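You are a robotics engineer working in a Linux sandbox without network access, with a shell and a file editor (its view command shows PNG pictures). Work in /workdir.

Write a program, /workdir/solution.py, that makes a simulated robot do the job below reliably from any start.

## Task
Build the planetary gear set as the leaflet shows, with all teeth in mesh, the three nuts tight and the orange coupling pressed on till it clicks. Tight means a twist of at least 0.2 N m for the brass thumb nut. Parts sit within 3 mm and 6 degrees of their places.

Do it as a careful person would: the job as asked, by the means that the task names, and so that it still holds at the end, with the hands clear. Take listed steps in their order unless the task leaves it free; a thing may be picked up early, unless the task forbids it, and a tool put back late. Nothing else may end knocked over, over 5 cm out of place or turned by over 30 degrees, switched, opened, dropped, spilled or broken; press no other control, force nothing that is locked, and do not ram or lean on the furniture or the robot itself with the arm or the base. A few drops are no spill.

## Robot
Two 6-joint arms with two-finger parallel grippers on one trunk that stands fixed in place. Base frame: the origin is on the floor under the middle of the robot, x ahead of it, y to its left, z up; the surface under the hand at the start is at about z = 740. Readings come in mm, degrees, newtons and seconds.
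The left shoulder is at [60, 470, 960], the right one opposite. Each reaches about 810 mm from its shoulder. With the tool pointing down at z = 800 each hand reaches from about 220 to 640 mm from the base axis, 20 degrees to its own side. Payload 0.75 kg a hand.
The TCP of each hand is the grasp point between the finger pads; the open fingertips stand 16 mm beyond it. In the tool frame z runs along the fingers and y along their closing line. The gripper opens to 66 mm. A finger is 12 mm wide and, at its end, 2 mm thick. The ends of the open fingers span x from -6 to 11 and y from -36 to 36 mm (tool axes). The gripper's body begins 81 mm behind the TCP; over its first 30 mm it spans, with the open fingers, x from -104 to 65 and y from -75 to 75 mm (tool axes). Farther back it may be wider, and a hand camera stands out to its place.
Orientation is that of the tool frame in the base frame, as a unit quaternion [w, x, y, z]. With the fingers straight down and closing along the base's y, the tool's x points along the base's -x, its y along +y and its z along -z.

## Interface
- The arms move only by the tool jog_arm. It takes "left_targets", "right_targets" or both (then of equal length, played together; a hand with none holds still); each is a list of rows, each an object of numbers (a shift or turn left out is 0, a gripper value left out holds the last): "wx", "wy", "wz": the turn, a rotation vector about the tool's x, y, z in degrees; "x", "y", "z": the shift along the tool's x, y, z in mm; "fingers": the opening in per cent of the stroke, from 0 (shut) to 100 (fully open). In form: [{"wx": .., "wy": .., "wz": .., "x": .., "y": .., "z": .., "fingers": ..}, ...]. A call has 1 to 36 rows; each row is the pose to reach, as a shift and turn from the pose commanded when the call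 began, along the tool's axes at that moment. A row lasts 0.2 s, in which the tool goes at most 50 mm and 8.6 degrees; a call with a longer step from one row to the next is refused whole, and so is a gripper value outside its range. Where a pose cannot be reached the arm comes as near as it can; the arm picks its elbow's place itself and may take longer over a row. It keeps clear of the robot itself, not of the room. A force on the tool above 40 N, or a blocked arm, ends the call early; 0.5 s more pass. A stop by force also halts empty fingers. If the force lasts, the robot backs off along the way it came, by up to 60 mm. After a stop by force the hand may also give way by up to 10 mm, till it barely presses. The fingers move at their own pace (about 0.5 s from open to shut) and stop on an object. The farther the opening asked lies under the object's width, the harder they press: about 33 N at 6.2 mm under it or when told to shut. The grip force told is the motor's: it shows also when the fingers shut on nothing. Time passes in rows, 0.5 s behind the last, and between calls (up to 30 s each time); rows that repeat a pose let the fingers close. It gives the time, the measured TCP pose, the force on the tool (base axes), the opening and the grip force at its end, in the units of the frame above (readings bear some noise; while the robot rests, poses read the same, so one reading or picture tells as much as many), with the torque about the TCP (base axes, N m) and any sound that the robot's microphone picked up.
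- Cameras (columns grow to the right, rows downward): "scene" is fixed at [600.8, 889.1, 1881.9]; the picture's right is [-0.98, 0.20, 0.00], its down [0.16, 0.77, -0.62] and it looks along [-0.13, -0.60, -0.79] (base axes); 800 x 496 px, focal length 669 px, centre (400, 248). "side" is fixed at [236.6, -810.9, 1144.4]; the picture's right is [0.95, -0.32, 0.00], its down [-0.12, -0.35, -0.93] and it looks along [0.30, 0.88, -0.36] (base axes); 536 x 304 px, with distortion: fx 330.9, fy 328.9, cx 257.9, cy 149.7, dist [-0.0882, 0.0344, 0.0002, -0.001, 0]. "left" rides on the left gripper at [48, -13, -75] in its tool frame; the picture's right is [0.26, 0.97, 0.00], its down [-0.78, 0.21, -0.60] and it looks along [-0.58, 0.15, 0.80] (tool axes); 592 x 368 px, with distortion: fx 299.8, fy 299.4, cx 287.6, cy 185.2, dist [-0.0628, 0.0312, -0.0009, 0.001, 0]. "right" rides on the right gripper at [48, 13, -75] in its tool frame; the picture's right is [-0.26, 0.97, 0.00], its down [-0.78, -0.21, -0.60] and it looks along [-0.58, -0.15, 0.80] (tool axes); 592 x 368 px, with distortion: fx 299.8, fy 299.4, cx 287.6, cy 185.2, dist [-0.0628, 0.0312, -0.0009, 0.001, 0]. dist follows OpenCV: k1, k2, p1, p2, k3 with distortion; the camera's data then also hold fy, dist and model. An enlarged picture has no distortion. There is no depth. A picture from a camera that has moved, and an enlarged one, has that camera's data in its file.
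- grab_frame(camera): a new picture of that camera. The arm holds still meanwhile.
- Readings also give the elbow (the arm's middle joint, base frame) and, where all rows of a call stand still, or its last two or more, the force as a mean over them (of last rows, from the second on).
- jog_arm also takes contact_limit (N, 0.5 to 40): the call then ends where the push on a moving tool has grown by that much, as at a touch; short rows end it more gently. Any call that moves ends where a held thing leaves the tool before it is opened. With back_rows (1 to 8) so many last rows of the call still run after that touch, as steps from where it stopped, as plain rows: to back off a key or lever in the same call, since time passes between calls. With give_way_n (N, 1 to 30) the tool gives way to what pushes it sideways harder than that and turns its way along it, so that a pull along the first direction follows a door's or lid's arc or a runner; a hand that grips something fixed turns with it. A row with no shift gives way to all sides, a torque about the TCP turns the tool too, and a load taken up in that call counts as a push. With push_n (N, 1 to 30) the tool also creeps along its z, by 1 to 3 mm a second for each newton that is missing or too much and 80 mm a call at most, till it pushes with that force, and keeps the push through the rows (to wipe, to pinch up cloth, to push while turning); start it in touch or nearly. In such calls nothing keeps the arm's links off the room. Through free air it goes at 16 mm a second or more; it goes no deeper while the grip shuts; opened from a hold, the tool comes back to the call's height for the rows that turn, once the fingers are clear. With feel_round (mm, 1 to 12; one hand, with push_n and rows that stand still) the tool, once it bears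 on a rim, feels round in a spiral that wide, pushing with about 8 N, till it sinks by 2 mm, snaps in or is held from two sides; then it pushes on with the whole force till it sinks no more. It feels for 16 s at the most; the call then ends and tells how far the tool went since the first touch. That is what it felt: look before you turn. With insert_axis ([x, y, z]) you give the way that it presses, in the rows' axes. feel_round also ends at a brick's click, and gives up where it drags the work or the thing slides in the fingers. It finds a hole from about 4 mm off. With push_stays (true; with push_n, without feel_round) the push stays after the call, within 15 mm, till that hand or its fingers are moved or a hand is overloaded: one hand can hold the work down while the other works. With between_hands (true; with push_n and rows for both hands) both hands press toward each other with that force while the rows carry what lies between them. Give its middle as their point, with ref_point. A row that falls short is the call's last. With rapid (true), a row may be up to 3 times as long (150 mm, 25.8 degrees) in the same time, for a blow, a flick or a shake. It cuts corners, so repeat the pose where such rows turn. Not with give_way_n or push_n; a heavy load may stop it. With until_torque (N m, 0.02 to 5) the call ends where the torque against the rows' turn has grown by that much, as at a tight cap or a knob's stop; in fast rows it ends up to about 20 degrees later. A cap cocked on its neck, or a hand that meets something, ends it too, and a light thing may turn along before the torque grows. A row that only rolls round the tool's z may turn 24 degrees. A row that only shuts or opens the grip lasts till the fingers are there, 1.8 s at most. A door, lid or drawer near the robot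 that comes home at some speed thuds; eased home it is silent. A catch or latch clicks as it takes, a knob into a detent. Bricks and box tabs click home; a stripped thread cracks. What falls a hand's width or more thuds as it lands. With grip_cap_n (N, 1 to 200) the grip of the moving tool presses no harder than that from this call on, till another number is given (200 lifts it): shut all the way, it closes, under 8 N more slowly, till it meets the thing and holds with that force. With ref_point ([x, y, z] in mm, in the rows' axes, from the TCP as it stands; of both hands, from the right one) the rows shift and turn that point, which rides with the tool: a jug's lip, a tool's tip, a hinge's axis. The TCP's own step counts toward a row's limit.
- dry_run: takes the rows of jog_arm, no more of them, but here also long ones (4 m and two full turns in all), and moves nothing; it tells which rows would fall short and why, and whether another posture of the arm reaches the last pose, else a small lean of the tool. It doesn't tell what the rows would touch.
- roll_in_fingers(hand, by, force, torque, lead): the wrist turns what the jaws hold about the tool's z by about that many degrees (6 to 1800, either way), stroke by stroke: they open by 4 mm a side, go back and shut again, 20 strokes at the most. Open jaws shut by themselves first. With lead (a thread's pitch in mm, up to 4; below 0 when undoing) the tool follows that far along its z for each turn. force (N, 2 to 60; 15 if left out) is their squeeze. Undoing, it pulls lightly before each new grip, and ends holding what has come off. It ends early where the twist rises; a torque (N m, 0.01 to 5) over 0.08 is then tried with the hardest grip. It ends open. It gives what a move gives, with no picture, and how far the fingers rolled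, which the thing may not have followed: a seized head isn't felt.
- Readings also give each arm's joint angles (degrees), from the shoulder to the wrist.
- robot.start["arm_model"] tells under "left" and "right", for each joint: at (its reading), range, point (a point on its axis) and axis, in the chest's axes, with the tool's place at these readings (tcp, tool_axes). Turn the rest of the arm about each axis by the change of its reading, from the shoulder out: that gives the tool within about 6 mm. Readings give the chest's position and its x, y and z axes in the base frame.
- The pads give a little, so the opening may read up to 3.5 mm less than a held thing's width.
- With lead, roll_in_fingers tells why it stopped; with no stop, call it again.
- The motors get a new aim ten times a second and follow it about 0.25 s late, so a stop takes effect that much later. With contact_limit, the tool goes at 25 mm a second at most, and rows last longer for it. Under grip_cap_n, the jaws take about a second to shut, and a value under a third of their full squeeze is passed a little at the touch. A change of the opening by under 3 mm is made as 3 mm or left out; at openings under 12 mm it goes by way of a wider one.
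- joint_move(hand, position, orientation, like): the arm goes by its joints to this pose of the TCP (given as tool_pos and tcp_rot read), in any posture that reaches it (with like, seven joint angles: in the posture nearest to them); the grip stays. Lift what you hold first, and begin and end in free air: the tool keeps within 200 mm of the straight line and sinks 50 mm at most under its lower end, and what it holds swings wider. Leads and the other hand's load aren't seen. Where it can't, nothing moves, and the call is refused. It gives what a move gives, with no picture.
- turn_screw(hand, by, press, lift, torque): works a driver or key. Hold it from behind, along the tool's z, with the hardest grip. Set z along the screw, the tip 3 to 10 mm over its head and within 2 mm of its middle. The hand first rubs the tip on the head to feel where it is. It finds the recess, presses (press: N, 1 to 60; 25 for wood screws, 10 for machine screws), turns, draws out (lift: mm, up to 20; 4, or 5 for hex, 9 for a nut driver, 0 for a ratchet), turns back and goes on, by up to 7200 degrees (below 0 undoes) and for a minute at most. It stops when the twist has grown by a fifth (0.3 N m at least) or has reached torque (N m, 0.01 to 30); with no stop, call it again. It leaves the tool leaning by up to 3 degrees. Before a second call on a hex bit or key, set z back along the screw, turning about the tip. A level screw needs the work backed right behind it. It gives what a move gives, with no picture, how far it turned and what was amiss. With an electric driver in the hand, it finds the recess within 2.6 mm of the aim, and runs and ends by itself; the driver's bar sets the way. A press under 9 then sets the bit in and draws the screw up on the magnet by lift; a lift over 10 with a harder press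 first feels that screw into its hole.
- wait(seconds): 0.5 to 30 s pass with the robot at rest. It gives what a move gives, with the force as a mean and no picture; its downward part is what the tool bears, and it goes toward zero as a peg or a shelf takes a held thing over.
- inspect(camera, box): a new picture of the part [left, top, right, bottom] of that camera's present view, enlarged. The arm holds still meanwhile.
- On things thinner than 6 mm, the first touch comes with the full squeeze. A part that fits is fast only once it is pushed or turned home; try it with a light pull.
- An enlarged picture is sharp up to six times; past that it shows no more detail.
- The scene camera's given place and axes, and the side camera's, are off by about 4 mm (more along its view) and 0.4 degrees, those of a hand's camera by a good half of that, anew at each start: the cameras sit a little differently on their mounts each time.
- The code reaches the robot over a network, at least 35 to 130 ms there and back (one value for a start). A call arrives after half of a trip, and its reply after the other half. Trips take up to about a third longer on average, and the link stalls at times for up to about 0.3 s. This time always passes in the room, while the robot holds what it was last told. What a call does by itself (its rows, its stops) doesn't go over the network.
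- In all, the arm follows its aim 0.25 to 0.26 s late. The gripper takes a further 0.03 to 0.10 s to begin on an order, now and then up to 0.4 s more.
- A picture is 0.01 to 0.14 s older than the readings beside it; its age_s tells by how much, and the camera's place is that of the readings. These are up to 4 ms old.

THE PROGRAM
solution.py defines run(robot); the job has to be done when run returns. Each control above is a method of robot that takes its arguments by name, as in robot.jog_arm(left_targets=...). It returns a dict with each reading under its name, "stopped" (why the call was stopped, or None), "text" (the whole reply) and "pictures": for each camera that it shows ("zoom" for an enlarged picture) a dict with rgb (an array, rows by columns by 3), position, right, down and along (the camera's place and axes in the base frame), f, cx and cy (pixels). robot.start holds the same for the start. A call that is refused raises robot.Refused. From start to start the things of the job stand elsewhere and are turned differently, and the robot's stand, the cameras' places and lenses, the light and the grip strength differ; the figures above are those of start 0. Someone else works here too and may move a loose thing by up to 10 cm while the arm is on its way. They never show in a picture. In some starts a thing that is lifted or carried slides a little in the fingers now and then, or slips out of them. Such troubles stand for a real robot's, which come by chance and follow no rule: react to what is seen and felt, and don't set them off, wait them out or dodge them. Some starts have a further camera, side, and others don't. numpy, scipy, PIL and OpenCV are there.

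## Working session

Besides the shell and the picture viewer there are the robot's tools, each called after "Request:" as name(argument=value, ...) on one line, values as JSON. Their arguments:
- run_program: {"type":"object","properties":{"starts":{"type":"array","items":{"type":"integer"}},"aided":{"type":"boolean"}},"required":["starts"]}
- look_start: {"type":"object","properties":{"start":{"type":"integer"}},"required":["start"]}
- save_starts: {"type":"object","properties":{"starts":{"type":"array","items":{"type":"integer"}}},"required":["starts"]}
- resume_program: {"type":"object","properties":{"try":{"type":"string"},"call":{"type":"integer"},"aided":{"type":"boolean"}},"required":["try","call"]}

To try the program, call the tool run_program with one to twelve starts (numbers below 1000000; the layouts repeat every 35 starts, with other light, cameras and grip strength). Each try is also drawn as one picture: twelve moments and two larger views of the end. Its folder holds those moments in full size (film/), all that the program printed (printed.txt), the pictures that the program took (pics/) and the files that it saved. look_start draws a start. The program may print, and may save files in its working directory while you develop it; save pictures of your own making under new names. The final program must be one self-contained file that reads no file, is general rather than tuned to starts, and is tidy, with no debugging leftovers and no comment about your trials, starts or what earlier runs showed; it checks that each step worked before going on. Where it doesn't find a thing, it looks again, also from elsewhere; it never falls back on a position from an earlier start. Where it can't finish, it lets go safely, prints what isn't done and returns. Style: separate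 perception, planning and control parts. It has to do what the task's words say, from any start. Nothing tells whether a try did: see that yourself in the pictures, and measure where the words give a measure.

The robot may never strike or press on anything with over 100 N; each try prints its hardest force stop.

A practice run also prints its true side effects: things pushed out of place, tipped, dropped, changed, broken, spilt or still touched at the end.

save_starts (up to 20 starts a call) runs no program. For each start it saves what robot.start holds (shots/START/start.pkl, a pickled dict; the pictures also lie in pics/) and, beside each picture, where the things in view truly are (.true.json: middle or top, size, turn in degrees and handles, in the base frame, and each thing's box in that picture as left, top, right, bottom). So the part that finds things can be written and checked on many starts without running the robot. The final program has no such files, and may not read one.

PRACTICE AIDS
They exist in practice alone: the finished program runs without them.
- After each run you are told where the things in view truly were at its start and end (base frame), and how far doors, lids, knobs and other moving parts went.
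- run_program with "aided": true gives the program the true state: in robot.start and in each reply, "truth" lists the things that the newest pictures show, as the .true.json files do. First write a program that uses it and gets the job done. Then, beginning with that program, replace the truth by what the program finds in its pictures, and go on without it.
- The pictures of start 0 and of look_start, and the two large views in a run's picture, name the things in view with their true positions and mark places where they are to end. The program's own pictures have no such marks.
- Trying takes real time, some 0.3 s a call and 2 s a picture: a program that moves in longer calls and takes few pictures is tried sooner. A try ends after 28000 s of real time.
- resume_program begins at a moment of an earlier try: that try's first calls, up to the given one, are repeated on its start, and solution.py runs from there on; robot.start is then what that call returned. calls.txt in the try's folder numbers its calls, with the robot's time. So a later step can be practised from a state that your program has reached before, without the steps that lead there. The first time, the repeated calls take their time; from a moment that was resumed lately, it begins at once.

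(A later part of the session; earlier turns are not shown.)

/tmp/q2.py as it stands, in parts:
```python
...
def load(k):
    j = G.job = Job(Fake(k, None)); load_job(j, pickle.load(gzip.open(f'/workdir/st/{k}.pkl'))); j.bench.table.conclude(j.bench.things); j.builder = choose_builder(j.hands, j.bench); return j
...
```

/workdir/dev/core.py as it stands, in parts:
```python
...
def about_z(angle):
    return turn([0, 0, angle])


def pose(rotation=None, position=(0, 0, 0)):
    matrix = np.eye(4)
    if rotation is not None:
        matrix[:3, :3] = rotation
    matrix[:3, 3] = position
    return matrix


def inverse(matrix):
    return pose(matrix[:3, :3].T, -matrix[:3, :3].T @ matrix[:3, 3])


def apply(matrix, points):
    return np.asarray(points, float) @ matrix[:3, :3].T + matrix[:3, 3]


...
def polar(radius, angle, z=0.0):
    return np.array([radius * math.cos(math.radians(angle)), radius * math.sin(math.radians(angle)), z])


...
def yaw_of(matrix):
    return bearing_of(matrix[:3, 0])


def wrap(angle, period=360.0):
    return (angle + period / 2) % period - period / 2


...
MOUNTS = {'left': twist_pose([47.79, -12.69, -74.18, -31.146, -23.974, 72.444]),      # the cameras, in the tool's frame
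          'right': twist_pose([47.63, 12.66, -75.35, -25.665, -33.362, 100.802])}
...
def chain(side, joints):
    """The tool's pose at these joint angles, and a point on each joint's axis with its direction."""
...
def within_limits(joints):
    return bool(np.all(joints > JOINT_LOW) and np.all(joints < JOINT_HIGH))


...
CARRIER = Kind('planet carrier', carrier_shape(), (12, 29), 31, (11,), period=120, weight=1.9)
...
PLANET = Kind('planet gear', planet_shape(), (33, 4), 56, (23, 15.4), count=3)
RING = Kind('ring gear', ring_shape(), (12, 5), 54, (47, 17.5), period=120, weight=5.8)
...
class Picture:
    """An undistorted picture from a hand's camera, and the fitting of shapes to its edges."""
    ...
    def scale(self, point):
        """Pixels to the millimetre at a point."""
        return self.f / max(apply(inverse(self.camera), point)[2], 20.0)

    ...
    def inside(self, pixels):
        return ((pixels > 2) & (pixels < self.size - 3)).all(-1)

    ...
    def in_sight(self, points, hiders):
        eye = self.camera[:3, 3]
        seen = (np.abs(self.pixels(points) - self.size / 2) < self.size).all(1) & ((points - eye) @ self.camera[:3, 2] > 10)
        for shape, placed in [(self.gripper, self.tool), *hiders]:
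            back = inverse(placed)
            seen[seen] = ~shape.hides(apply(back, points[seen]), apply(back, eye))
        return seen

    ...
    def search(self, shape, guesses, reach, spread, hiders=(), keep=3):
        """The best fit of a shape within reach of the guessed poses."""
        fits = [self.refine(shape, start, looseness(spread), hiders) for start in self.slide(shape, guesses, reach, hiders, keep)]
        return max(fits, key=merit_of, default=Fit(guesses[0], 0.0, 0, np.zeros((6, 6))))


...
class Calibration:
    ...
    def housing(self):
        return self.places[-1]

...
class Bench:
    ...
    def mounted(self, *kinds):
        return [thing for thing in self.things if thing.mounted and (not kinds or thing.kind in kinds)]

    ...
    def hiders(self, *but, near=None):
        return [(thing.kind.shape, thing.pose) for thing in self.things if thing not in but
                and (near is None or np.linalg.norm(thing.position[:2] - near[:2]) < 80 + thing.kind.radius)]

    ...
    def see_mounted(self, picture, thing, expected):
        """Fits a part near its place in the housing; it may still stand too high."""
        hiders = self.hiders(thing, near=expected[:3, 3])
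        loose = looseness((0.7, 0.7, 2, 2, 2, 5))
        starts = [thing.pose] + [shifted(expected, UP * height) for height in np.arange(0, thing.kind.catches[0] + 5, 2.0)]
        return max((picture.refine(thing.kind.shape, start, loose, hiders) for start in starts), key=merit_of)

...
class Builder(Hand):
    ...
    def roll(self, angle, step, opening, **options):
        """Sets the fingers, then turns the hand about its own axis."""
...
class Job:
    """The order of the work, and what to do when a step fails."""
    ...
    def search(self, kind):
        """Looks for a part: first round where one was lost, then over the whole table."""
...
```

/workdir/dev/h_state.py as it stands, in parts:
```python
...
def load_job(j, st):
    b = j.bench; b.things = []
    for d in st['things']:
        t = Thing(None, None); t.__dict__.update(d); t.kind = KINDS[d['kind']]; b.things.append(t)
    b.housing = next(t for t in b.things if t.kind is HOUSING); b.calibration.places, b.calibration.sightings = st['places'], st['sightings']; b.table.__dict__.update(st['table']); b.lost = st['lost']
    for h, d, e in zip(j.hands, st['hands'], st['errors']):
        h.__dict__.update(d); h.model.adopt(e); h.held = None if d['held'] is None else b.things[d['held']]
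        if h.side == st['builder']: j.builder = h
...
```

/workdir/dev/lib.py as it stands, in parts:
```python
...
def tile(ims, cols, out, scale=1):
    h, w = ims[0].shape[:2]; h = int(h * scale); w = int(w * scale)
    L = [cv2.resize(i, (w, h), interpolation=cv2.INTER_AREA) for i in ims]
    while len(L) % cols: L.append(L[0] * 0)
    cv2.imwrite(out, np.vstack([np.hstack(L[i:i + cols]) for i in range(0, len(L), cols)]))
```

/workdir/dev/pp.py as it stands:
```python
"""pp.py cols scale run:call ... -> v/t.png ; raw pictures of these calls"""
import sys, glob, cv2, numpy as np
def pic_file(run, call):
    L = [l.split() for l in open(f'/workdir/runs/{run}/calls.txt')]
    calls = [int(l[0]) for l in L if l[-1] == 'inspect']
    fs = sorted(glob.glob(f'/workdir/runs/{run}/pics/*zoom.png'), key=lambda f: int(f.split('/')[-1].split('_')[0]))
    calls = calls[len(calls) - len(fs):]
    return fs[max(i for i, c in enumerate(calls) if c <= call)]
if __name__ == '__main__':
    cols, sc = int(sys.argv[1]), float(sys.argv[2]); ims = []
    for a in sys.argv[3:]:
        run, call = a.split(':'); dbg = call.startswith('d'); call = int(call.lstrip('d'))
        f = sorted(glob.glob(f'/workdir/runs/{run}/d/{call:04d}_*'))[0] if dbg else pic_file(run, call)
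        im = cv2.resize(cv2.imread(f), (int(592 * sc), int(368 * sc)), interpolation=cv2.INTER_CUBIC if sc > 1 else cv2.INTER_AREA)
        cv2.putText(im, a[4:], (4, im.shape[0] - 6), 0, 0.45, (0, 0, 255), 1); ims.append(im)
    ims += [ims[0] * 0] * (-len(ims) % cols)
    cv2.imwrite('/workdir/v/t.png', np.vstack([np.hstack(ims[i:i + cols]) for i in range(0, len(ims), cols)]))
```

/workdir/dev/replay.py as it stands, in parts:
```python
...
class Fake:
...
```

```bash
cd /workdir; dev/lg 040_start48 305 372 "loose|asm 0.[0-9]* n[0-9]* \[.*\] $" | cut -c1-110; dev/lg 040_start48 441 500 "held" | cut -c1-120
```

```text
 305 459.6 seated 0.84 n82 [-0.5 0. 1.2 -0. 0. -0.]
 305 459.6 MOUNT left planet gear (398 428) cost 0.3 head -7 lean 0 -> (456 193)
 311 471.1 gripped w 32.3 F 32.7 err [1.9 -0.9 0.4]
 313 472.9 held 0.78 n87 [0.3 0.1 0.4 -0.2 0.3 -0.]
 315 477.9 held 0.76 n87 [0. -0. -0. -0.1 0.1 0.]
 316 477.9 align [-1.3 -1. 30.5 -0.1 -0. 0.1] asm 0.73 n133 [-0. -0.1 -0.2] carrier 0.67 -60.3
 318 479.3 align [-1.6 -0.8 27.2 -0. 0.3 -0.2] asm 0.71 n134 [0.2 -0. 0.] carrier 0.63 -60.0
 320 480.5 align [-1. 0.3 25.2 -0. 0.3 0.1] asm 0.72 n134 [0.1 -0. -0.1] carrier 0.66 -60.0
 321 482.4 sink 16.0 [1.4 0.4 17.9 -0. 0. 0.1] F [0. -0.1 3.2]
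 322 484.0 sink 8.4 [0.7 -0.3 8.7 0.1 0.1 0.1] F [2. -1.3 3.]
 323 485.9 sink -3.0 [1.4 -0.4 0.4 0. -0.1 0.1] F [-1.3 0.8 9.2]
 328 491.4 asm 0.71 n270 [-0.1 0. -0.3] carrier 0.58 -60.3
 329 491.4 seated 0.67 n81 [0.9 0.2 -0.1 0.6 -0.7 0.1]
 329 491.4 MOUNT left planet gear (489 600) cost 0.4 head 17 lean 0 -> (482 148)
 334 502.6 gripped w 32.1 F 33.0 err [0.1 -0.1 0.]
 336 504.4 held 0.77 n87 [-0.2 0. 0.4 -0.2 0.4 0.]
 338 511.1 held 0.76 n87 [0.1 0. -0.1 -0.2 0. 0.]
 339 511.1 align [-0.4 1.5 29.1 0. 0. 0.1] asm 0.66 n157 [0. 0. -0.] carrier 0.60 -60.1
 341 512.5 align [0.6 -0.5 28.1 0. 0. 0.1] asm 0.65 n158 [0.1 -0.1 -0.3] carrier 0.58 -60.3
 342 514.7 sink 16.0 [-0.1 -0.4 16.3 -0.2 -0.3 -0.2] F [1.1 -0.5 3.3]
 343 516.1 sink 8.4 [0.4 1. 10.6 0.2 -0.5 -0.2] F [1.4 -0.7 2.6]
 344 518.2 sink -1.4 [-0.7 0.3 0.7 0.2 -0.3 -0.1] F [-6. 5.3 4.4]
 349 523.8 asm 0.67 n230 [0.1 0.1 0.] carrier 0.54 -60.1
 350 523.8 seated 0.68 n81 [-0.6 0.1 -0.3 0.1 -0.6 -0.]
 350 523.8 MOUNT left planet gear (332 509) cost 1.1 head 8 lean 0 -> (507 192)
 355 535.0 gripped w 32.1 F 33.3 err [0.2 1. -0.4]
 357 536.8 held 0.76 n86 [1. 0.2 0.4 0. 0.3 -0.]
 359 542.8 held 0.81 n86 [0. -0. -0. -0. 0. 0.]
 360 542.8 align [0.2 2.3 29.6 -0.2 -0.1 0.2] asm 0.67 n105 [0. 0.1 -0.2] carrier 0.53 -60.6
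 362 544.2 align [-0.3 2.5 27.6 -0.1 0.1 -0.] asm 0.63 n105 [-0.2 0.1 -0.1] carrier 0.52 -60.5
 364 545.4 align [-0.2 0.8 27.1 -0.1 0. 0.] asm 0.66 n107 [0.1 -0. -0.3] carrier 0.50 -60.2
 365 547.4 sink 16.0 [-0.6 0. 15.4 0. 0.1 0.] F [3.5 -1.1 3.3]
 366 548.9 sink 8.4 [0.2 -0.2 8.2 0.1 -0.1 -0.2] F [0. -0.9 3.]
 367 550.7 sink -3.0 [1.5 -0.6 0.8 -0.5 -0.3 0.1] F [-0.4 0.1 9.9]
 372 556.3 asm 0.68 n156 [0.2 0.1 -0.3] carrier 0.59 -60.6
 441 670.2 sink 0.0 [-1.6 -0.6 2.2 0.2 0.5 0.6] F [-4. 2. -0.4]
 442 671.5 sink -3.0 [-1.8 -0.9 0.2 0.3 0.4 0.6] F [0.1 0.1 0.1]
 447 677.4 asm 0.52 n97 [-0. 0.5 -0.1] carrier 0.52 -59.8
 448 677.4 seated 0.87 n105 [-0.3 0. 0.4 -0. 0.4 -0.1]
 448 677.4 MOUNT left sun gear shaft (513 313) cost 0.0 head -19 lean 0 -> (481 178)
 450 681.9 loose 0.69 [1.1 4.4 -0.1 0. 0.1 0.]
 453 686.3 gripped w 13.4 F 32.9 err [0.7 0.1 -0.7]
 458 692.6 align [-0.4 0.9 24.5 0.1 0.1 0.1] asm 0.62 n115 [-0.1 0.5 -0.] carrier 0.53 -59.9
 460 693.7 align [0.7 0.3 23.1 0. -0.2 0.1] asm 0.62 n116 [0. 0.3 0.1] carrier 0.53 -59.9
 461 695.8 sink 11.8 [1.4 -0.5 15.1 0.1 -0.3 -0.2] F [0.5 -0.4 8.7]
 462 697.2 sink 21.8 [-0.8 0.8 20.8 0.1 0.3 -0.3] F [1.2 -1.7 -6.3]
 464 700.5 sink 11.8 [1. -0.2 15.6 -0.2 -0.2 -0.1] F [0.8 -1.9 5.2]
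 465 701.9 sink 21.8 [-0.2 -0.4 21.5 0.1 -0.2 -0.] F [7.6 -5.7 -5.5]
 467 704.8 sink 11.8 [0.7 0.3 15.4 0.2 -0.1 -0.1] F [2.6 -1.9 9.5]
 468 706.2 sink 21.8 [-1. 1.1 20.3 0.2 0.4 -0.3] F [1.8 -1.3 -7.5]
 470 709.3 sink 11.8 [0.2 -0.1 15.2 -0.1 -0. -0.5] F [-4.2 2.9 4.4]
 471 710.9 sink 21.8 [0.4 -0.9 21.5 0.1 -0. -0.4] F [5.9 -4.4 -6.9]
 473 714.4 sink 11.8 [0.9 -0.6 14.8 0.1 -0.2 0.] F [0.3 -2.2 7.7]
 473 714.4 !! MISHAP the sun gear shaft caught on its way in
 477 722.5 sink 6.0 [0.4 0.3 5.6 0. -0. -0.1] F [-3.2 1.3 1.8]
 478 724.1 sink -3.0 [0.5 0.6 -0.3 0.1 -0.2 -0.1] F [-4.1 1.7 8.5]
 481 729.4 MOUNT left sun gear shaft (515 318) cost 0.0 head -18 lean 0 -> (481 178)
 483 731.5 loose 0.68 [-0.6 0.7 0. 0. 0. 0.]
 486 736.0 gripped w 13.4 F 33.3 err [0. -0.1 0.6]
 491 742.3 align [-2. -0.3 25.3 0.1 0.2 -0.1] asm 0.62 n118 [-0.2 0.2 0.] carrier 0.54 -60.3
 493 743.6 align [-1.6 -0.3 22. 0.1 0.3 -0.] asm 0.62 n116 [0.1 0.1 0.1] carrier 0.57 -60.2
 495 745.0 align [0.5 -0.6 20.2 -0.1 -0.2 -0.3] asm 0.62 n114 [0.3 -0. 0.2] carrier 0.56 -60.2
 496 746.8 sink 11.8 [1.5 -0.4 15.6 -0.3 -0.4 0.] F [-0.4 0.3 6.9]
 497 748.3 sink 21.8 [-1.2 0.8 21.2 -0. -0.1 0.1] F [2.8 -2.1 -6.9]
 499 751.4 sink 11.8 [0.6 -0.8 15.4 -0.2 -0.2 -0.] F [-3.1 1.8 4.8]
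 500 752.8 sink 21.8 [-0. 0.4 20.5 0. -0.1 0.1] F [4.1 -2.3 -6.1]
```

```bash
cd /workdir; python dev/pp.py 3 0.85 040_start48:315 040_start48:329 040_start48:372 040_start48:373 040_start48:448 040_start48:460
```

```text
(no output)
```

View /workdir/v/t.png

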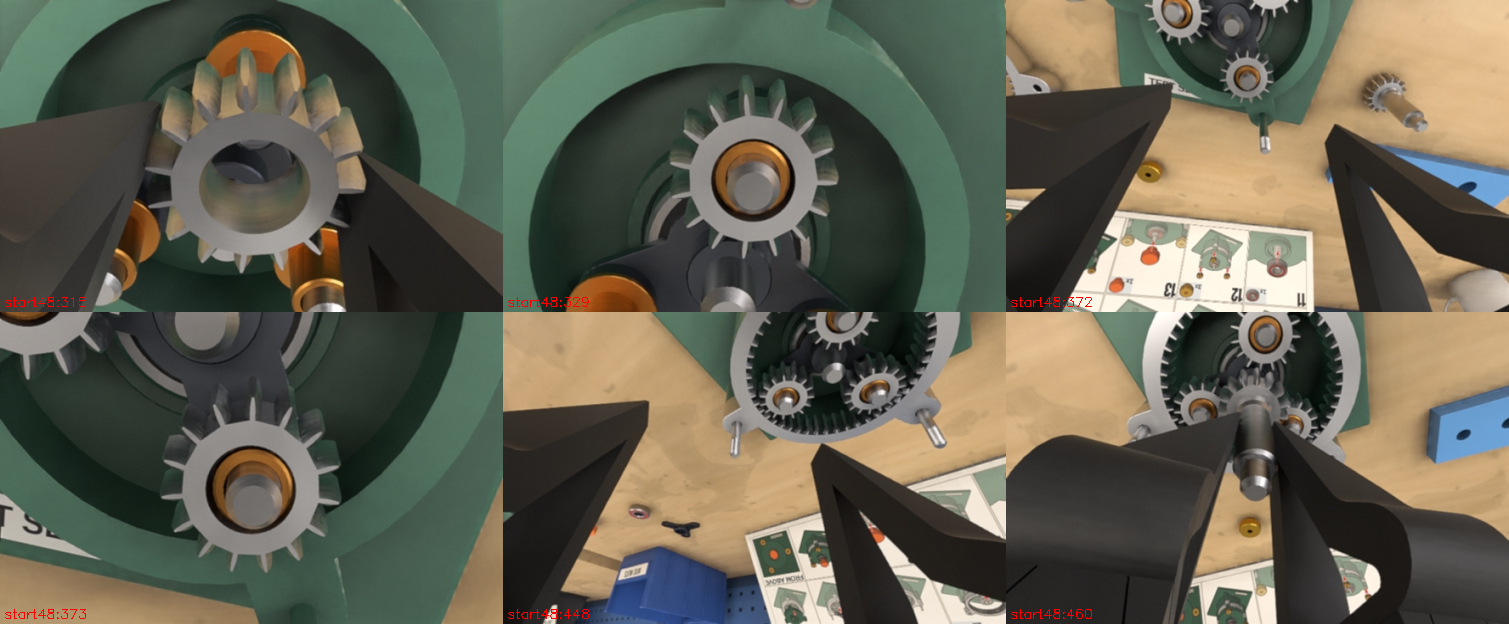

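```bash
cd /workdir; cat dev/replay.py | head -40; cat dev/tools.py | head -40; ls runs/040_start48/pics | head -4; ls runs/040_start48/ck | tr '\n' ' '
```

```text
from off import *
import gzip, os
exec(open('/workdir/dev/h_state.py').read())
class Fake:
    Refused = Exception
    def __init__(s, k, d):
        s.start = pickle.load(open(f'/workdir/shots/{k%35}/start.pkl','rb')); s.pics = list(pic_map(d).values()) if d else []; s.i = 0
    def inspect(s, **k):
        p = s.pics[s.i]; s.i += 1; d = json.load(open(p[:-4] + '.json')); d['rgb'] = np.array(Image.open(p).convert('RGB')); return {'pictures': {'zoom': d}}
if __name__ == '__main__':
  Hand.go = lambda s, goal, opening=None: setattr(s, 'joints', s.model.joints_for(goal))
  for d in sys.argv[1:]:
    k = int(d.split('start')[-1]); r = Fake(k, d); j = Job(r)
    try: j.set_up()
    except IndexError: print('ran out'); j.bench.table.conclude(j.bench.things); j.builder = choose_builder(j.hands, j.bench)
    print(k, r.i, len(r.pics), len(j.bench.things), j.builder.side, flush=True)
    os.makedirs('/workdir/st', exist_ok=True); pickle.dump(dump_job(j, 0), gzip.open(f'/workdir/st/{k%35}.pkl', 'wb', 1))


np.set_printoptions(linewidth=200, suppress=True, precision=2)
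def draw(picture, shape, placed, image=None, colour=(255, 0, 255), hiders=()):
    image = picture.rgb[:, :, ::-1].copy() if image is None else image
    _, pixels, normals, seen = picture.outline(shape, placed, hiders)
    for p in pixels[seen & picture.inside(pixels)]:
        cv2.circle(image, tuple(np.round(p * 8).astype(int)), 7, colour, -1, cv2.LINE_AA, 3)
    return image
def tile(ims, cols, out, scale=1):
    h, w = ims[0].shape[:2]; h = int(h * scale); w = int(w * scale)
    L = [cv2.resize(i, (w, h), interpolation=cv2.INTER_AREA) for i in ims]
    while len(L) % cols: L.append(L[0] * 0)
    cv2.imwrite(out, np.vstack([np.hstack(L[i:i + cols]) for i in range(0, len(L), cols)]))
000_left.json
000_left.png
000_right.json
000_right.png
0077.pkl 0092.pkl 0114.pkl 0133.pkl 0156.pkl 0177.pkl 0202.pkl 0208.pkl 0228.pkl 0252.pkl 0275.pkl 0305.pkl 0329.pkl 0350.pkl 0373.pkl 0389.pkl 0415.pkl 0448.pkl 0481.pkl 0510.pkl 0525.pkl 0548.pkl 0563.pkl 0587.pkl 0602.pkl 0627.pkl 0701.pkl 0707.pkl 0823.pkl 0857.pkl 
```

```bash
cd /workdir/dev; cat > ph.py <<'E'
from replay import *
from pp import pic_file
import glob, re
def state(run, n):
    k = int(run.split('start')[-1]); j = Job(Fake(k, None)); load_job(j, pickle.load(gzip.open(f'/workdir/runs/{run}/ck/{n:04d}.pkl'))); return j
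def picture(j, run, n, opening=66):
    p = pic_file(run, n); d = json.load(open(p[:-4] + '.json')); d['rgb'] = np.array(Image.open(p).convert('RGB'))
    for h in j.hands:
        pic = Picture(d, h.model, opening)
        if np.abs(chain(h.side, pic.joints)[0] @ MOUNTS[h.side] - pose(np.array([d['right'], d['down'], d['along']]).T, d['position'])).max() < 1 and within_limits(pic.joints) and h is j.builder: return pic
    return Picture(d, j.builder.model, opening)
def top_view(pic, placed, z, R, px=300):
    g = np.linspace(-R, R, px); P = np.stack([*np.meshgrid(g, -g), np.full((px, px), z)], -1)
    return cv2.remap(pic.rgb, pic.pixels(apply(placed, P)).astype(np.float32), None, cv2.INTER_CUBIC)[:, :, ::-1].copy()
def fold(pic, placed, count, plain, radii, height, hiders=(), tol=0.05):
    angles = np.arange(24 * count) * 15 / count
    points = apply(placed, [[polar(radius, angle, height) for angle in angles] for radius in (plain, *radii)])
    pixels = pic.pixels(points)
    seen = (pic.in_sight(points.reshape(-1, 3), hiders).reshape(points.shape[:2]) & pic.inside(pixels)).all(0)
    tones = cv2.remap(pic.tone, pixels.astype(np.float32), None, cv2.INTER_LINEAR)
    alike = np.exp(-np.square((tones[1:] - tones[0]) / tol).mean(2)).mean(0)
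    return (alike * seen).reshape(count, 24).sum(0) / np.maximum(seen.reshape(count, 24).sum(0), 1), seen.mean()
def peak(f):
    s = f + 0.7 * (np.roll(f, 1) + np.roll(f, -1)) + 0.3 * (np.roll(f, 2) + np.roll(f, -2)); k = s.argmax()
    w = np.maximum(s - (s.max() + np.median(s)) / 2, 0) * (np.abs(wrap(np.arange(24) - k, 24)) < 5)
    return (k + w @ wrap(np.arange(24) - k, 24) / w.sum()) / 24, (s.max() - s[np.abs(wrap(np.arange(24) - k, 24)) >= 5].max()) / 3
def after_mount(run, name):
    L = open(f'/workdir/runs/{run}/log.txt').read().split('\n'); cks = [int(f[-8:-4]) for f in glob.glob(f'/workdir/runs/{run}/ck/*')]; out = []; on = False
    for l in L:
        if 'MOUNT' in l: on = name in l.split('(')[0]
        if on and ' seated' in l and int(l.split()[0]) in cks: out.append(int(l.split()[0]))
    return out
if __name__ == '__main__':
    ims = []
    for s in range(47, 59):
        run = f'040_start{s}'
        for n in after_mount(run, 'planet gear'):
            j = state(run, n); ps = j.bench.mounted(PLANET)
            if not ps: continue
            pic = picture(j, run, n); hid = j.bench.hiders(near=ps[0].position)
            t = min(ps, key=lambda t: np.linalg.norm(pic.pixels(t.position) - pic.size / 2))
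            fit = j.bench.see_mounted(pic, t, t.pose)
            f, seen = fold(pic, fit.pose, 15, 11, (13.4, 14.4, 15.4), 15.2, j.bench.hiders(t, near=t.position)); ph, clear = peak(f)
            print(s, n, '%.1f px/mm seen %.2f phase %.1f clear %.2f' % (pic.scale(t.position), seen, ph * 24, clear), (f * 9).round().astype(int))
            im = top_view(pic, fit.pose @ pose(about_z(ph * 24)), 15.2, 20, 200)
            for k in range(15): cv2.circle(im, tuple((np.array([99.5, 99.5]) + polar(90, -24 * k)[:2]).round().astype(int)), 1, (255, 0, 255), -1)
            ims.append(im)
    tile(ims[:28], 7, '/workdir/v/t.png')
E
OMP_NUM_THREADS=1 python ph.py
```

```text
47 304 5.8 px/mm seen 1.00 phase 5.7 clear 0.48 [0 0 0 0 0 6 7 2 0 0 0 0 0 0 0 0 0 0 0 0 0 0 0 0]
47 323 5.6 px/mm seen 1.00 phase 20.4 clear 0.48 [0 0 0 0 0 0 0 0 0 0 0 0 0 0 0 0 0 0 0 1 8 7 0 0]
47 342 5.5 px/mm seen 1.00 phase 14.5 clear 0.46 [0 0 0 0 0 0 0 0 0 0 0 0 0 1 6 7 1 0 0 0 0 0 0 0]
48 329 5.6 px/mm seen 1.00 phase 0.8 clear 0.46 [6 8 1 0 0 0 0 0 0 0 0 0 0 0 0 0 0 0 0 0 0 0 0 0]
48 350 5.7 px/mm seen 1.00 phase 5.5 clear 0.46 [0 0 0 0 0 7 8 0 0 0 0 0 0 0 0 0 0 0 0 0 0 0 0 0]
48 373 5.9 px/mm seen 1.00 phase 9.0 clear 0.43 [0 0 0 0 0 0 0 0 3 7 3 0 0 0 0 0 0 0 0 0 0 0 0 0]
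49 348 5.8 px/mm seen 1.00 phase 6.0 clear 0.45 [0 0 0 0 0 4 6 4 0 0 0 0 0 0 0 0 0 0 0 0 0 0 0 0]
49 371 5.6 px/mm seen 1.00 phase 14.9 clear 0.40 [0 0 0 0 0 0 0 0 0 0 0 0 0 0 5 6 3 0 0 0 0 0 0 0]
49 394 5.6 px/mm seen 1.00 phase 9.9 clear 0.42 [0 0 0 0 0 0 0 0 0 4 7 3 0 0 0 0 0 0 0 0 0 0 0 0]
50 360 5.6 px/mm seen 1.00 phase 13.0 clear 0.47 [0 0 0 0 0 0 0 0 0 0 0 0 4 7 4 0 0 0 0 0 0 0 0 0]
50 381 5.6 px/mm seen 1.00 phase 14.2 clear 0.47 [0 0 0 0 0 0 0 0 0 0 0 0 0 2 7 6 0 0 0 0 0 0 0 0]
50 403 5.9 px/mm seen 1.00 phase 13.5 clear 0.42 [0 0 0 0 0 0 0 0 0 0 0 0 0 7 6 0 0 0 0 0 0 0 0 0]
51 439 9.8 px/mm seen 0.57 phase 14.0 clear 0.04 [0 1 1 1 0 0 0 1 1 1 1 1 1 1 2 2 1 0 1 1 1 1 1 0]
51 482 5.5 px/mm seen 1.00 phase 4.1 clear 0.44 [0 0 0 2 7 5 0 0 0 0 0 0 0 0 0 0 0 0 0 0 0 0 0 0]
51 521 5.7 px/mm seen 1.00 phase 4.8 clear 0.47 [0 0 0 0 6 8 2 0 0 0 0 0 0 0 0 0 0 0 0 0 0 0 0 0]
52 403 5.4 px/mm seen 1.00 phase 18.1 clear 0.44 [0 0 0 0 0 0 0 0 0 0 0 0 0 0 0 0 0 1 8 4 0 0 0 0]
52 452 5.9 px/mm seen 1.00 phase 11.3 clear 0.39 [0 0 0 0 0 0 0 0 0 0 2 5 6 0 0 0 0 0 0 0 0 0 0 0]
52 495 5.8 px/mm seen 1.00 phase 0.6 clear 0.48 [7 8 0 0 0 0 0 0 0 0 0 0 0 0 0 0 0 0 0 0 0 0 0 0]
53 461 5.4 px/mm seen 1.00 phase 5.1 clear 0.48 [0 0 0 0 3 7 6 0 0 0 0 0 0 0 0 0 0 0 0 0 0 0 0 0]
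53 482 5.5 px/mm seen 1.00 phase 9.5 clear 0.46 [0 0 0 0 0 0 0 0 1 7 7 0 0 0 0 0 0 0 0 0 0 0 0 0]
53 504 5.5 px/mm seen 1.00 phase 23.4 clear 0.48 [7 0 0 0 0 0 0 0 0 0 0 0 0 0 0 0 0 0 0 0 0 0 1 7]
54 405 5.7 px/mm seen 1.00 phase 15.4 clear 0.44 [0 0 0 0 0 0 0 0 0 0 0 0 0 0 1 7 7 0 0 0 0 0 0 0]
54 428 5.6 px/mm seen 1.00 phase 3.0 clear 0.45 [0 0 3 7 4 0 0 0 0 0 0 0 0 0 0 0 0 0 0 0 0 0 0 0]
54 451 5.6 px/mm seen 1.00 phase 13.6 clear 0.37 [0 0 0 0 0 0 0 0 0 0 0 0 0 5 6 0 0 0 0 0 0 0 0 0]
55 331 5.7 px/mm seen 1.00 phase 7.0 clear 0.46 [0 0 0 0 0 0 3 8 3 0 0 0 0 0 0 0 0 0 0 0 0 0 0 0]
55 354 5.7 px/mm seen 1.00 phase 21.7 clear 0.46 [0 0 0 0 0 0 0 0 0 0 0 0 0 0 0 0 0 0 0 0 0 5 8 1]
55 375 5.6 px/mm seen 1.00 phase 18.1 clear 0.39 [0 0 0 0 0 0 0 0 0 0 0 0 0 0 0 0 0 2 7 3 0 0 0 0]
57 370 6.3 px/mm seen 1.00 phase 5.6 clear 0.34 [0 0 0 0 0 5 6 0 0 0 0 0 0 0 0 0 0 0 0 0 0 0 0 0]
57 393 5.6 px/mm seen 1.00 phase 21.3 clear 0.46 [0 0 0 0 0 0 0 0 0 0 0 0 0 0 0 0 0 0 0 0 2 7 6 0]
57 422 5.7 px/mm seen 1.00 phase 21.3 clear 0.45 [0 0 0 0 0 0 0 0 0 0 0 0 0 0 0 0 0 0 0 0 2 7 6 0]
58 437 5.5 px/mm seen 1.00 phase 18.0 clear 0.46 [0 0 0 0 0 0 0 0 0 0 0 0 0 0 0 0 0 4 7 4 0 0 0 0]
58 459 5.6 px/mm seen 1.00 phase 17.8 clear 0.46 [0 0 0 0 0 0 0 0 0 0 0 0 0 0 0 0 0 6 7 2 0 0 0 0]
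58 481 5.5 px/mm seen 1.00 phase 13.8 clear 0.41 [0 0 0 0 0 0 0 0 0 0 0 0 0 4 7 1 0 0 0 0 0 0 0 0]
```

View /workdir/v/t.png

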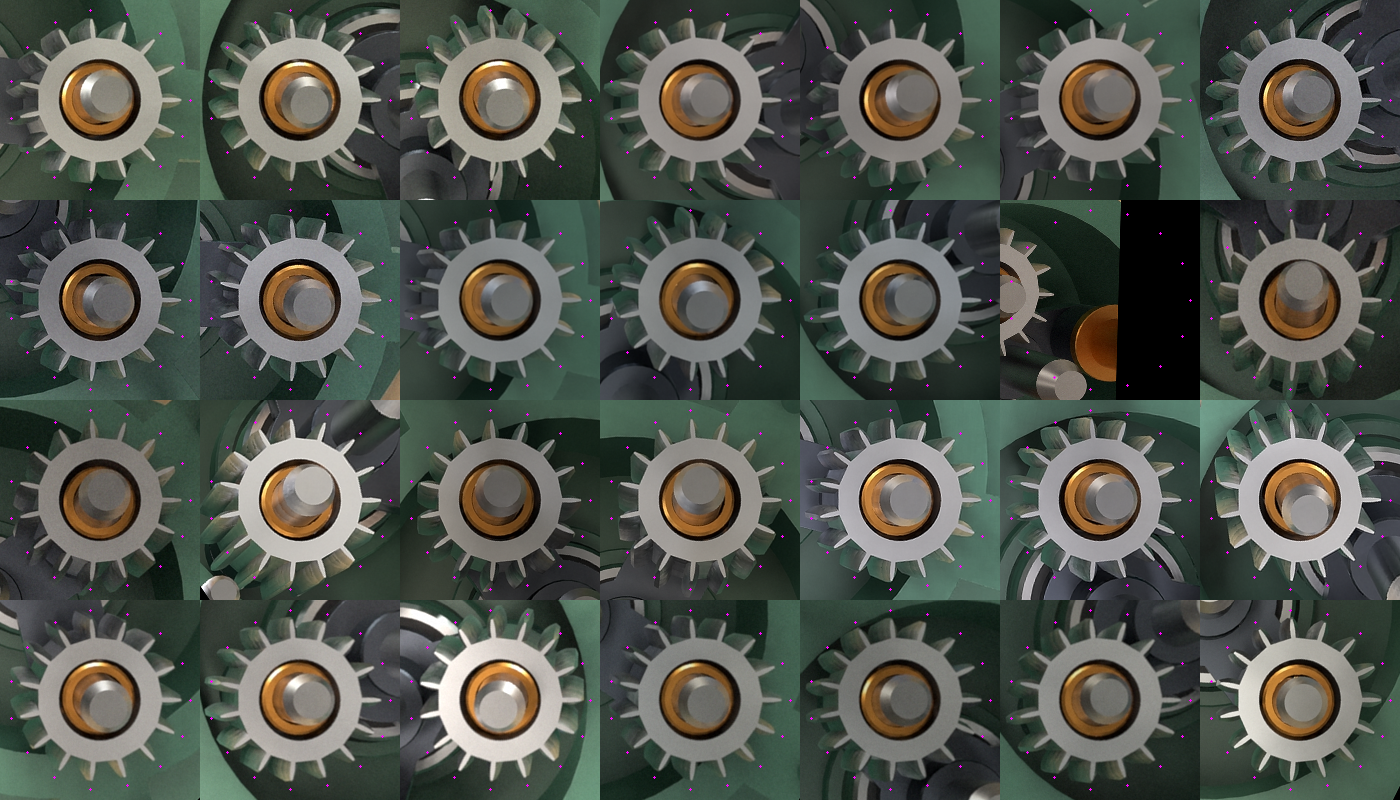

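```bash
cd /workdir/dev; cat > ph2.py <<'E'
from ph import *
ims=[]
for s in range(47, 59):
    run = f'040_start{s}'; L = open(f'/workdir/runs/{run}/log.txt').read().split('\n')
    # planets' phases against the housing
    ns = after_mount(run, 'planet gear'); out=[]
    for n in ns:
        j = state(run, n); ps = j.bench.mounted(PLANET)
        if not ps: continue
        pic = picture(j, run, n); t = min(ps, key=lambda t: np.linalg.norm(pic.pixels(t.position) - pic.size / 2))
        fit = j.bench.see_mounted(pic, t, t.pose); ph, clear = peak(fold(pic, fit.pose, 15, 11, (13.4, 14.4, 15.4), 15.2, j.bench.hiders(t, near=t.position))[0])
        H = j.bench.housing.pose; c = yaw_of(inverse(H) @ j.bench.mounted(CARRIER)[0].pose)
        if clear > 0.2: out.append((yaw_of(inverse(H) @ fit.pose) + 24 * ph - c, c))
    err = [round(float(wrap(p + c + 2 * c - 12, 24)), 1) for p, _ in out] if out else []
    ring = ''
    for n in after_mount(run, 'ring gear'):
        j = state(run, n); ps = j.bench.mounted(RING)
        if not ps: continue
        pic = picture(j, run, n); t = ps[0]; fit = j.bench.see_mounted(pic, t, t.pose)
        f, seen = fold(pic, fit.pose, 45, 49.5, (45.2, 46, 46.6), 18, j.bench.hiders(t, near=t.position), 0.08); ph, clear = peak(f)
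        ring = 'ring %.1f px/mm seen %.2f phase %.1f clear %.2f' % (pic.scale(t.position), seen, wrap(ph * 8, 8), clear)
        ims.append(top_view(pic, fit.pose, 18, 70, 450))
    i = [k for k, l in enumerate(L) if 'MOUNT' in l and 'ring gear' in l]
    sinks = [re.search(r'\[(.*?)\]', l).group(1).split()[2] for l in L[i[0]:i[0] + 30] if 'sink 10.5' in l] if i else ''
    print(s, 'carrier', [round(c, 1) for _, c in out], 'err', err, sinks[:3], ring)
tile(ims[:3], 3, '/workdir/v/t.png')
E
OMP_NUM_THREADS=1 python ph2.py
```

```text
47 carrier [59.5, 59.8, 59.4] err [3.5, -3.9, 8.6] ['17.1', '16.4', '9.4'] ring 2.0 px/mm seen 0.72 phase -3.9 clear 0.05
48 carrier [-60.0, -60.6, -60.5] err [-10.0, 2.4, -7.1] ['12.'] ring 2.0 px/mm seen 0.70 phase -3.7 clear 0.07
49 carrier [-59.8, -57.0, -57.5] err [5.2, 10.2, 8.1] ['15.2', '12.5'] 
50 carrier [60.8, 58.8, 59.3] err [10.3, -0.0, 2.0]  
51 carrier [57.7, 58.2] err [-6.2, 5.7] ['26.2', '14.', '12.9'] 
52 carrier [60.7, 63.8, 65.2] err [3.3, -10.9, 3.4] ['15.', '11.8'] 
53 carrier [-56.3, -55.7, -56.1] err [0.9, -2.0, -8.0] ['18.', '16.8', '17.1'] ring 2.1 px/mm seen 0.49 phase -3.4 clear 0.06
54 carrier [60.5, 61.0, 60.0] err [4.9, -5.4, 9.9] [] 
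55 carrier [178.4, 177.7, 178.3] err [5.2, 7.5, -8.1] ['12.2'] ring 2.2 px/mm seen 0.51 phase -3.7 clear 0.09
56 carrier [] err []  
57 carrier [-62.2, -61.8, -65.4] err [-11.5, 7.9, -10.7] ['12.4'] ring 2.4 px/mm seen 0.38 phase -3.8 clear 0.07
58 carrier [175.9, 175.5, 175.4] err [5.7, -7.3, -4.5] ['11.8'] ring 2.2 px/mm seen 0.64 phase -3.7 clear 0.06
```

View /workdir/v/t.png

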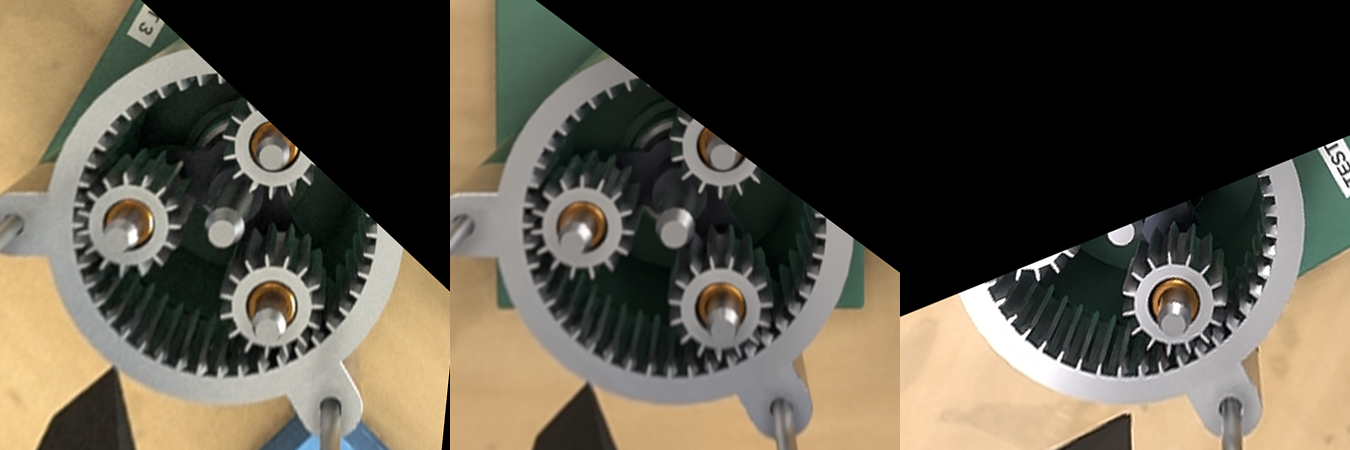

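```bash
cd /workdir; W=112 dev/lg 040_start48 510 602 "loose|gripped|^ *[0-9]* *[0-9.]* *asm" | cut -d' ' -f2,4-
```

```text
510 seated 0.65 n132 [0.7 0. 0.6 -0. 0.1 -0.]
510 CARRY right carrier top (662 -179) cost 6.9 head 26 lean 24 -> (320 20)
518 held 0.81 n101 [0. 0.7 -0.5 0.1 -0.5 0.3]
520 held 0.79 n101 [-0. 0.1 0.1 -0. 0.1 0.]
521 sink 6.0 [1.3 1.5 5.7 0.3 -0.2 0.3] F [-5.2 -7.9 2.1]
522 sink -3.0 [1.7 -2.5 0.8 -0.4 -0.2 0.3] F [-0.1 0.4 3.6]
525 MOUNT left carrier top (321 23) cost 0.3 head -45 lean 0 -> (481 178)
533 held 0.76 n108 [-0.5 -0.2 0.3 -0.3 0.4 0.3]
535 held 0.72 n107 [0.2 0.1 0.3 0.4 -0.7 -0.2]
536 align [-0.9 0.4 63.6 0.3 -0.2 0.1] asm 0.61 n182 [0.2 0.3 0.2] carrier 0.49 -60.0
538 align [0.4 -0.3 61.1 0.1 0.1 0.1] asm 0.62 n190 [0.2 0.2 0.4] carrier 0.49 -60.0
539 sink 48.0 [-0.4 0.5 48.2 -0.1 -0. -0.] F [0.7 -0.3 2.5]
541 align [0.2 -0.2 13.5 -0.2 -0.1 -0.] asm 0.64 n205 [-0. 0.1 0.3] carrier 0.48 -60.2
542 sink 0.7 [-0.6 -0. 0.4 -0.1 -0.1 0.] F [0.3 -0.7 6.2]
548 seated 0.78 n142 [-0.9 -0.1 -0.5 -0.1 -0.4 -0.3]
548 CARRY right housing cover (422 -401) cost 6.1 head 11 lean 6 -> (340 -10)
556 held 0.75 n139 [-0.4 0. -0.1 0.1 -0.4 -0.1]
558 held 0.75 n141 [-0.1 0.1 0.1 0.1 0.2 -0.]
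559 sink 6.0 [0.6 0.6 5.6 0.2 0.2 0.1] F [-5.6 -9.4 0.2]
560 sink -3.0 [1.2 0.6 -0.6 0.3 0. 0.1] F [-2.9 -3.3 2.7]
563 MOUNT left housing cover (341 -9) cost 1.9 head -75 lean 12 -> (481 178)
572 held 0.70 n140 [-0.1 -0.7 -0.1 -0.6 0.3 0.2]
574 held 0.67 n140 [0.1 -0.1 -0.1 -0.1 -0.1 0.1]
575 align [1.5 -0.4 47. 0.2 -0.3 0.1] asm 0.00 n0 [-0. -0. 0.] carrier 0.00 -59.9
577 align [-0.1 0.6 43.3 -0.1 -0. 0.3] asm 0.00 n0 [-0. -0. 0.] carrier 0.00 -59.9
578 sink 33.0 [-0.7 -0.1 34.1 -0. 0.1 0.2] F [-0.9 -0.4 0.5]
579 sink 22.0 [-0.6 -0. 23.1 0. 0.1 0.] F [0. -0.5 0.6]
580 sink 11.1 [-0.5 -0.9 12.3 0.1 0. 0.1] F [-1.7 0.7 0.6]
581 sink 0.3 [-0.3 -0.4 1. -0. 0. 0.3] F [0.6 -0.6 1.1]
587 seated 0.69 n155 [0.2 0.7 0.4 0.3 -0.1 0.3]
587 CARRY right small bearing (575 -186) cost 7.4 head 29 lean 0 -> (320 40)
595 held 0.87 n169 [-0.5 -0. 0.2 -0.2 -0. 0.]
597 held 0.87 n169 [0. -0. -0. -0.1 0. -0.]
598 sink 6.0 [-1.3 -1.5 6. -0.1 0.5 -0.1] F [-2.7 -3.6 3.4]
599 sink -3.0 [-0.7 -1.4 -0.1 -0.1 0.3 -0.2] F [-2.4 -5.8 7.6]
602 MOUNT left small bearing (320 38) cost 4.0 head -59 lean 0 -> (482 178)
```

```bash
cd /workdir; for s in 47 53 55 57 58; do echo == $s; awk '/MOUNT|CARRY|DRAG/{on=($0~/MOUNT.*carrier top/)} on' runs/040_start$s/log.txt | grep -E "MOUNT|sink|work|MISHAP|seated|held" | sed -E 's/  +/ /g; s/\[ /[/g; s/ \]/]/g; s/^ //; s/ F \[.*//' | cut -d' ' -f1,3- | cut -c1-80 | head -24; done
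```

```text
== 47
448 MOUNT left carrier top (281 43) cost 0.3 head -63 lean 0 -> (459 194)
456 held 0.76 n159 [-0.2 -0.4 -0.3 0.2 0. 0.2]
458 held 0.78 n159 [-0. -0. -0. 0.2 0.1 -0.2]
464 sink 48.0 [-0.8 -0.6 48.2 -0.1 0.1 0.]
467 sink 0.7 [-0.3 -0.2 0.4 -0.3 -0.1 -0.2]
473 seated 0.69 n152 [0.1 0.2 -0.2 0.3 0.5 -0.]
== 53
696 MOUNT left carrier top (380 -1) cost 0.3 head -56 lean 0 -> (458 198)
705 held 0.83 n172 [-0.8 -0.8 -0.3 0.3 0. 0.6]
707 held 0.82 n171 [-0. -0.1 -0.1 0.1 0. -0.]
711 sink 48.0 [1.3 -0.9 46.1 0. -0.2 0.3]
718 sink 0.7 [-0.4 -1.9 4.5 -0.3 0.3 0.3]
720 held 0.72 n119 [-0.5 -0.7 -0.1 -7.3 4.8 -0.3]
720 ! work 1.5 4 [0.4 -0.3 3.4 -7.5 4.5 -0.1]
721 sink 0.7 [0.4 -1.1 3.9 -0.4 0. 0.2]
723 held 0.74 n134 [-0.3 -0.6 -0.2 -7.5 4.6 -0.3]
723 ! work 3.0 6 [0.1 -1.3 3.3 -7.3 4.4 -0.3]
724 sink 0.7 [0.6 -0.7 3.9 -0.3 0.5 0.2]
726 held 0.73 n154 [-0.4 -0.6 -0.3 -7.3 4.5 -0.2]
726 ! work 3.0 9 [0.2 -1.1 3.3 -7.3 4.3 -0.1]
727 sink 0.7 [0.6 -1. 4. -0.4 0.4 0.5]
729 held 0.70 n143 [-0.4 -0.5 -1.4 -5.8 2.9 -0.5]
729 ! work 1.5 9 [-0.1 -1.3 2.5 -5.8 2.7 -0.3]
730 sink 0.7 [0.2 -1.3 3.8 -0.2 0.2 -0.1]
730 !! MISHAP the carrier top caught on its way in
733 held 0.68 n177 [-0. -0.2 0.8 -4.2 3.3 -0.]
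735 sink 6.0 [181.5 28. 128.4 -3.4 2.1 15.9]
739 sink -3.0 [172.7 49. 119.4 -4. 2.2 13.5]
== 55
498 MOUNT left carrier top (311 -18) cost 0.4 head -48 lean 0 -> (453 184)
506 held 0.69 n173 [0.1 0.5 0. 0.1 0.3 0.1]
508 held 0.68 n173 [0. -0.1 -0.1 0.3 0. -0.1]
514 sink 48.0 [-0.4 -0.2 48.9 -0.2 -0. -0.4]
521 sink 0.7 [0. -0.7 0.7 0.1 -0. -0.1]
527 seated 0.64 n154 [0.1 -0.5 -0.8 0.4 0.2 0.3]
== 57
601 MOUNT left carrier top (341 -41) cost 1.4 head -46 lean 0 -> (411 129)
609 held 0.75 n171 [0.1 -0.1 -0.6 0.1 -0.1 4.7]
611 held 0.75 n171 [-0. 0. 0.1 0.2 0.1 -0.]
620 sink 48.0 [-0.7 -0.1 48.4 -0.3 0.3 -0.1]
623 sink 0.7 [0.3 1. -0.4 -0.1 0.3 0.]
629 seated 0.75 n140 [0. 0.4 -0.5 -0.1 -0.1 0.]
== 58
587 MOUNT left carrier top (340 -39) cost 0.4 head -76 lean 0 -> (358 124)
595 held 0.77 n174 [0.3 0.4 0.3 0. 0.3 0.3]
597 held 0.73 n174 [0. 0. -0.1 0.1 -0.1 0.]
599 sink 48.0 [-0.2 -0.3 49.9 0.2 0. 0.2]
606 sink 0.7 [-0.4 -0.6 6. -0.1 0.2 0.1]
608 held 0.72 n122 [-0.5 -0.7 0.1 -7.3 4.6 -0.4]
608 ! work 1.5 4 [-0.8 -0.6 3.5 -7.2 4.5 -0.5]
609 sink 0.7 [-0.7 -0.2 3.7 -0.1 0.4 -0.4]
610 sink -3.0 [-0.5 -0.3 3.6 -0.1 0.3 -0.2]
616 seated 0.64 n162 [-0.7 -0.6 3.2 -3.2 3.5 -0.7]
619 seated 0.51 n153 [-0.1 0.1 2.9 -2. -0.1 0.3]
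622 seated 0.53 n145 [0.2 -0.1 3.9 -2.7 0.9 0.]
622 !! MISHAP the carrier top does not sit in its place
622 MOUNT left carrier top (358 124) cost 0.7 head -34 lean 0 -> (358 123)
624 seated 0.69 n156 [0.2 -0.4 3.9 -7.5 3.5 0.1]
629 held 0.73 n161 [0.3 0.4 -0.5 -0.2 0.2 -0.4]
631 held 0.74 n173 [0. 0. 0. 0.1 0.1 0.1]
637 sink 48.0 [-0.1 0.4 46.7 0. -0. -0.1]
640 sink 0.7 [-0.1 -0.4 4.1 -0.1 0.1 -0.3]
642 held 0.68 n124 [-0.5 -0.5 0.1 -6.7 4.4 -0.3]
642 ! work 1.5 4 [-0.8 -0.3 3.1 -6.5 4.3 -0.3]
643 sink 0.7 [-0.3 -0.2 3.5 -0.4 -0. -0.1]
644 sink -3.0 [-0.5 -0.5 3.4 -0.2 0.4 -0.2]
650 seated 0.66 n163 [-0.4 -0.4 3.3 -5.1 2.5 -0.3]
```

```bash
cd /workdir; python dev/pp.py 3 0.85 040_start58:605 040_start58:608 040_start58:616 040_start58:619 040_start58:624 040_start53:720; dev/lg 040_start58 650 720 "loose|gripped|held|^ *[0-9]* *[0-9.]* *asm|align" | cut -d' ' -f2,4- | cut -c1-80 | head -20
```

```text
650 seated 0.66 n163 [-0.4 -0.4 3.3 -5.1 2.5 -0.3]
653 seated 0.50 n151 [0.4 0.2 2.1 0.3 -0.3 0.5]
656 seated 0.55 n139 [-0.2 0.2 1.6 -0.7 2. -1.1]
656 CARRY right housing cover (360 -482) cost 7.0 head -2 lean 0 -> (300 -60)
668 sink 6.0 [-1. 1.9 4.9 0. 0.2 -0.3] F [-1.8 -1.3 0.8]
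669 sink -3.0 [2.4 0.6 -0.5 -0. -0.4 0.2] F [-2.8 -4.8 4.3]
672 MOUNT left housing cover (300 -58) cost 3.8 head -51 lean 18 -> (358 124)
691 sink 33.0 [-0.2 -0.4 33.8 0.2 0. 0.] F [0.5 -0.3 0.9]
692 sink 22.0 [0.2 -0.7 28.6 -0.2 0. -0.] F [-2.3 3.7 14.1]
694 ! work 1.5 4 [-0.5 0.7 23.9 0.4 0.2 -0.] F [-1.5 0.3 -1.2]
695 sink 22.0 [0.4 0. 22.3 0.2 -0.1 -0.1] F [0.4 0.8 0.5]
696 sink 10.3 [0.7 -0.7 15.7 -0.1 -0.2 0.1] F [-2.4 5.4 15.5]
697 sink 3.7 [0.7 -1.1 15.6 -0.6 0. 0.1] F [-6.1 9.9 25.7]
703 seated 0.77 n127 [0.6 0.2 0.2 0.1 -0.1 -0.2]
703 CARRY right small bearing (391 -340) cost 7.2 head 21 lean 0 -> (280 -40)
714 sink 6.0 [-1.6 -2.1 4.8 -0.3 0.4 0.1] F [-3.8 -8. 2.6]
715 sink -3.0 [-0.5 0.1 0.3 0.1 -0. 0.1] F [-4.3 -11.6 8.5]
718 MOUNT left small bearing (280 -40) cost 4.0 head -67 lean 0 -> (358 124)
```

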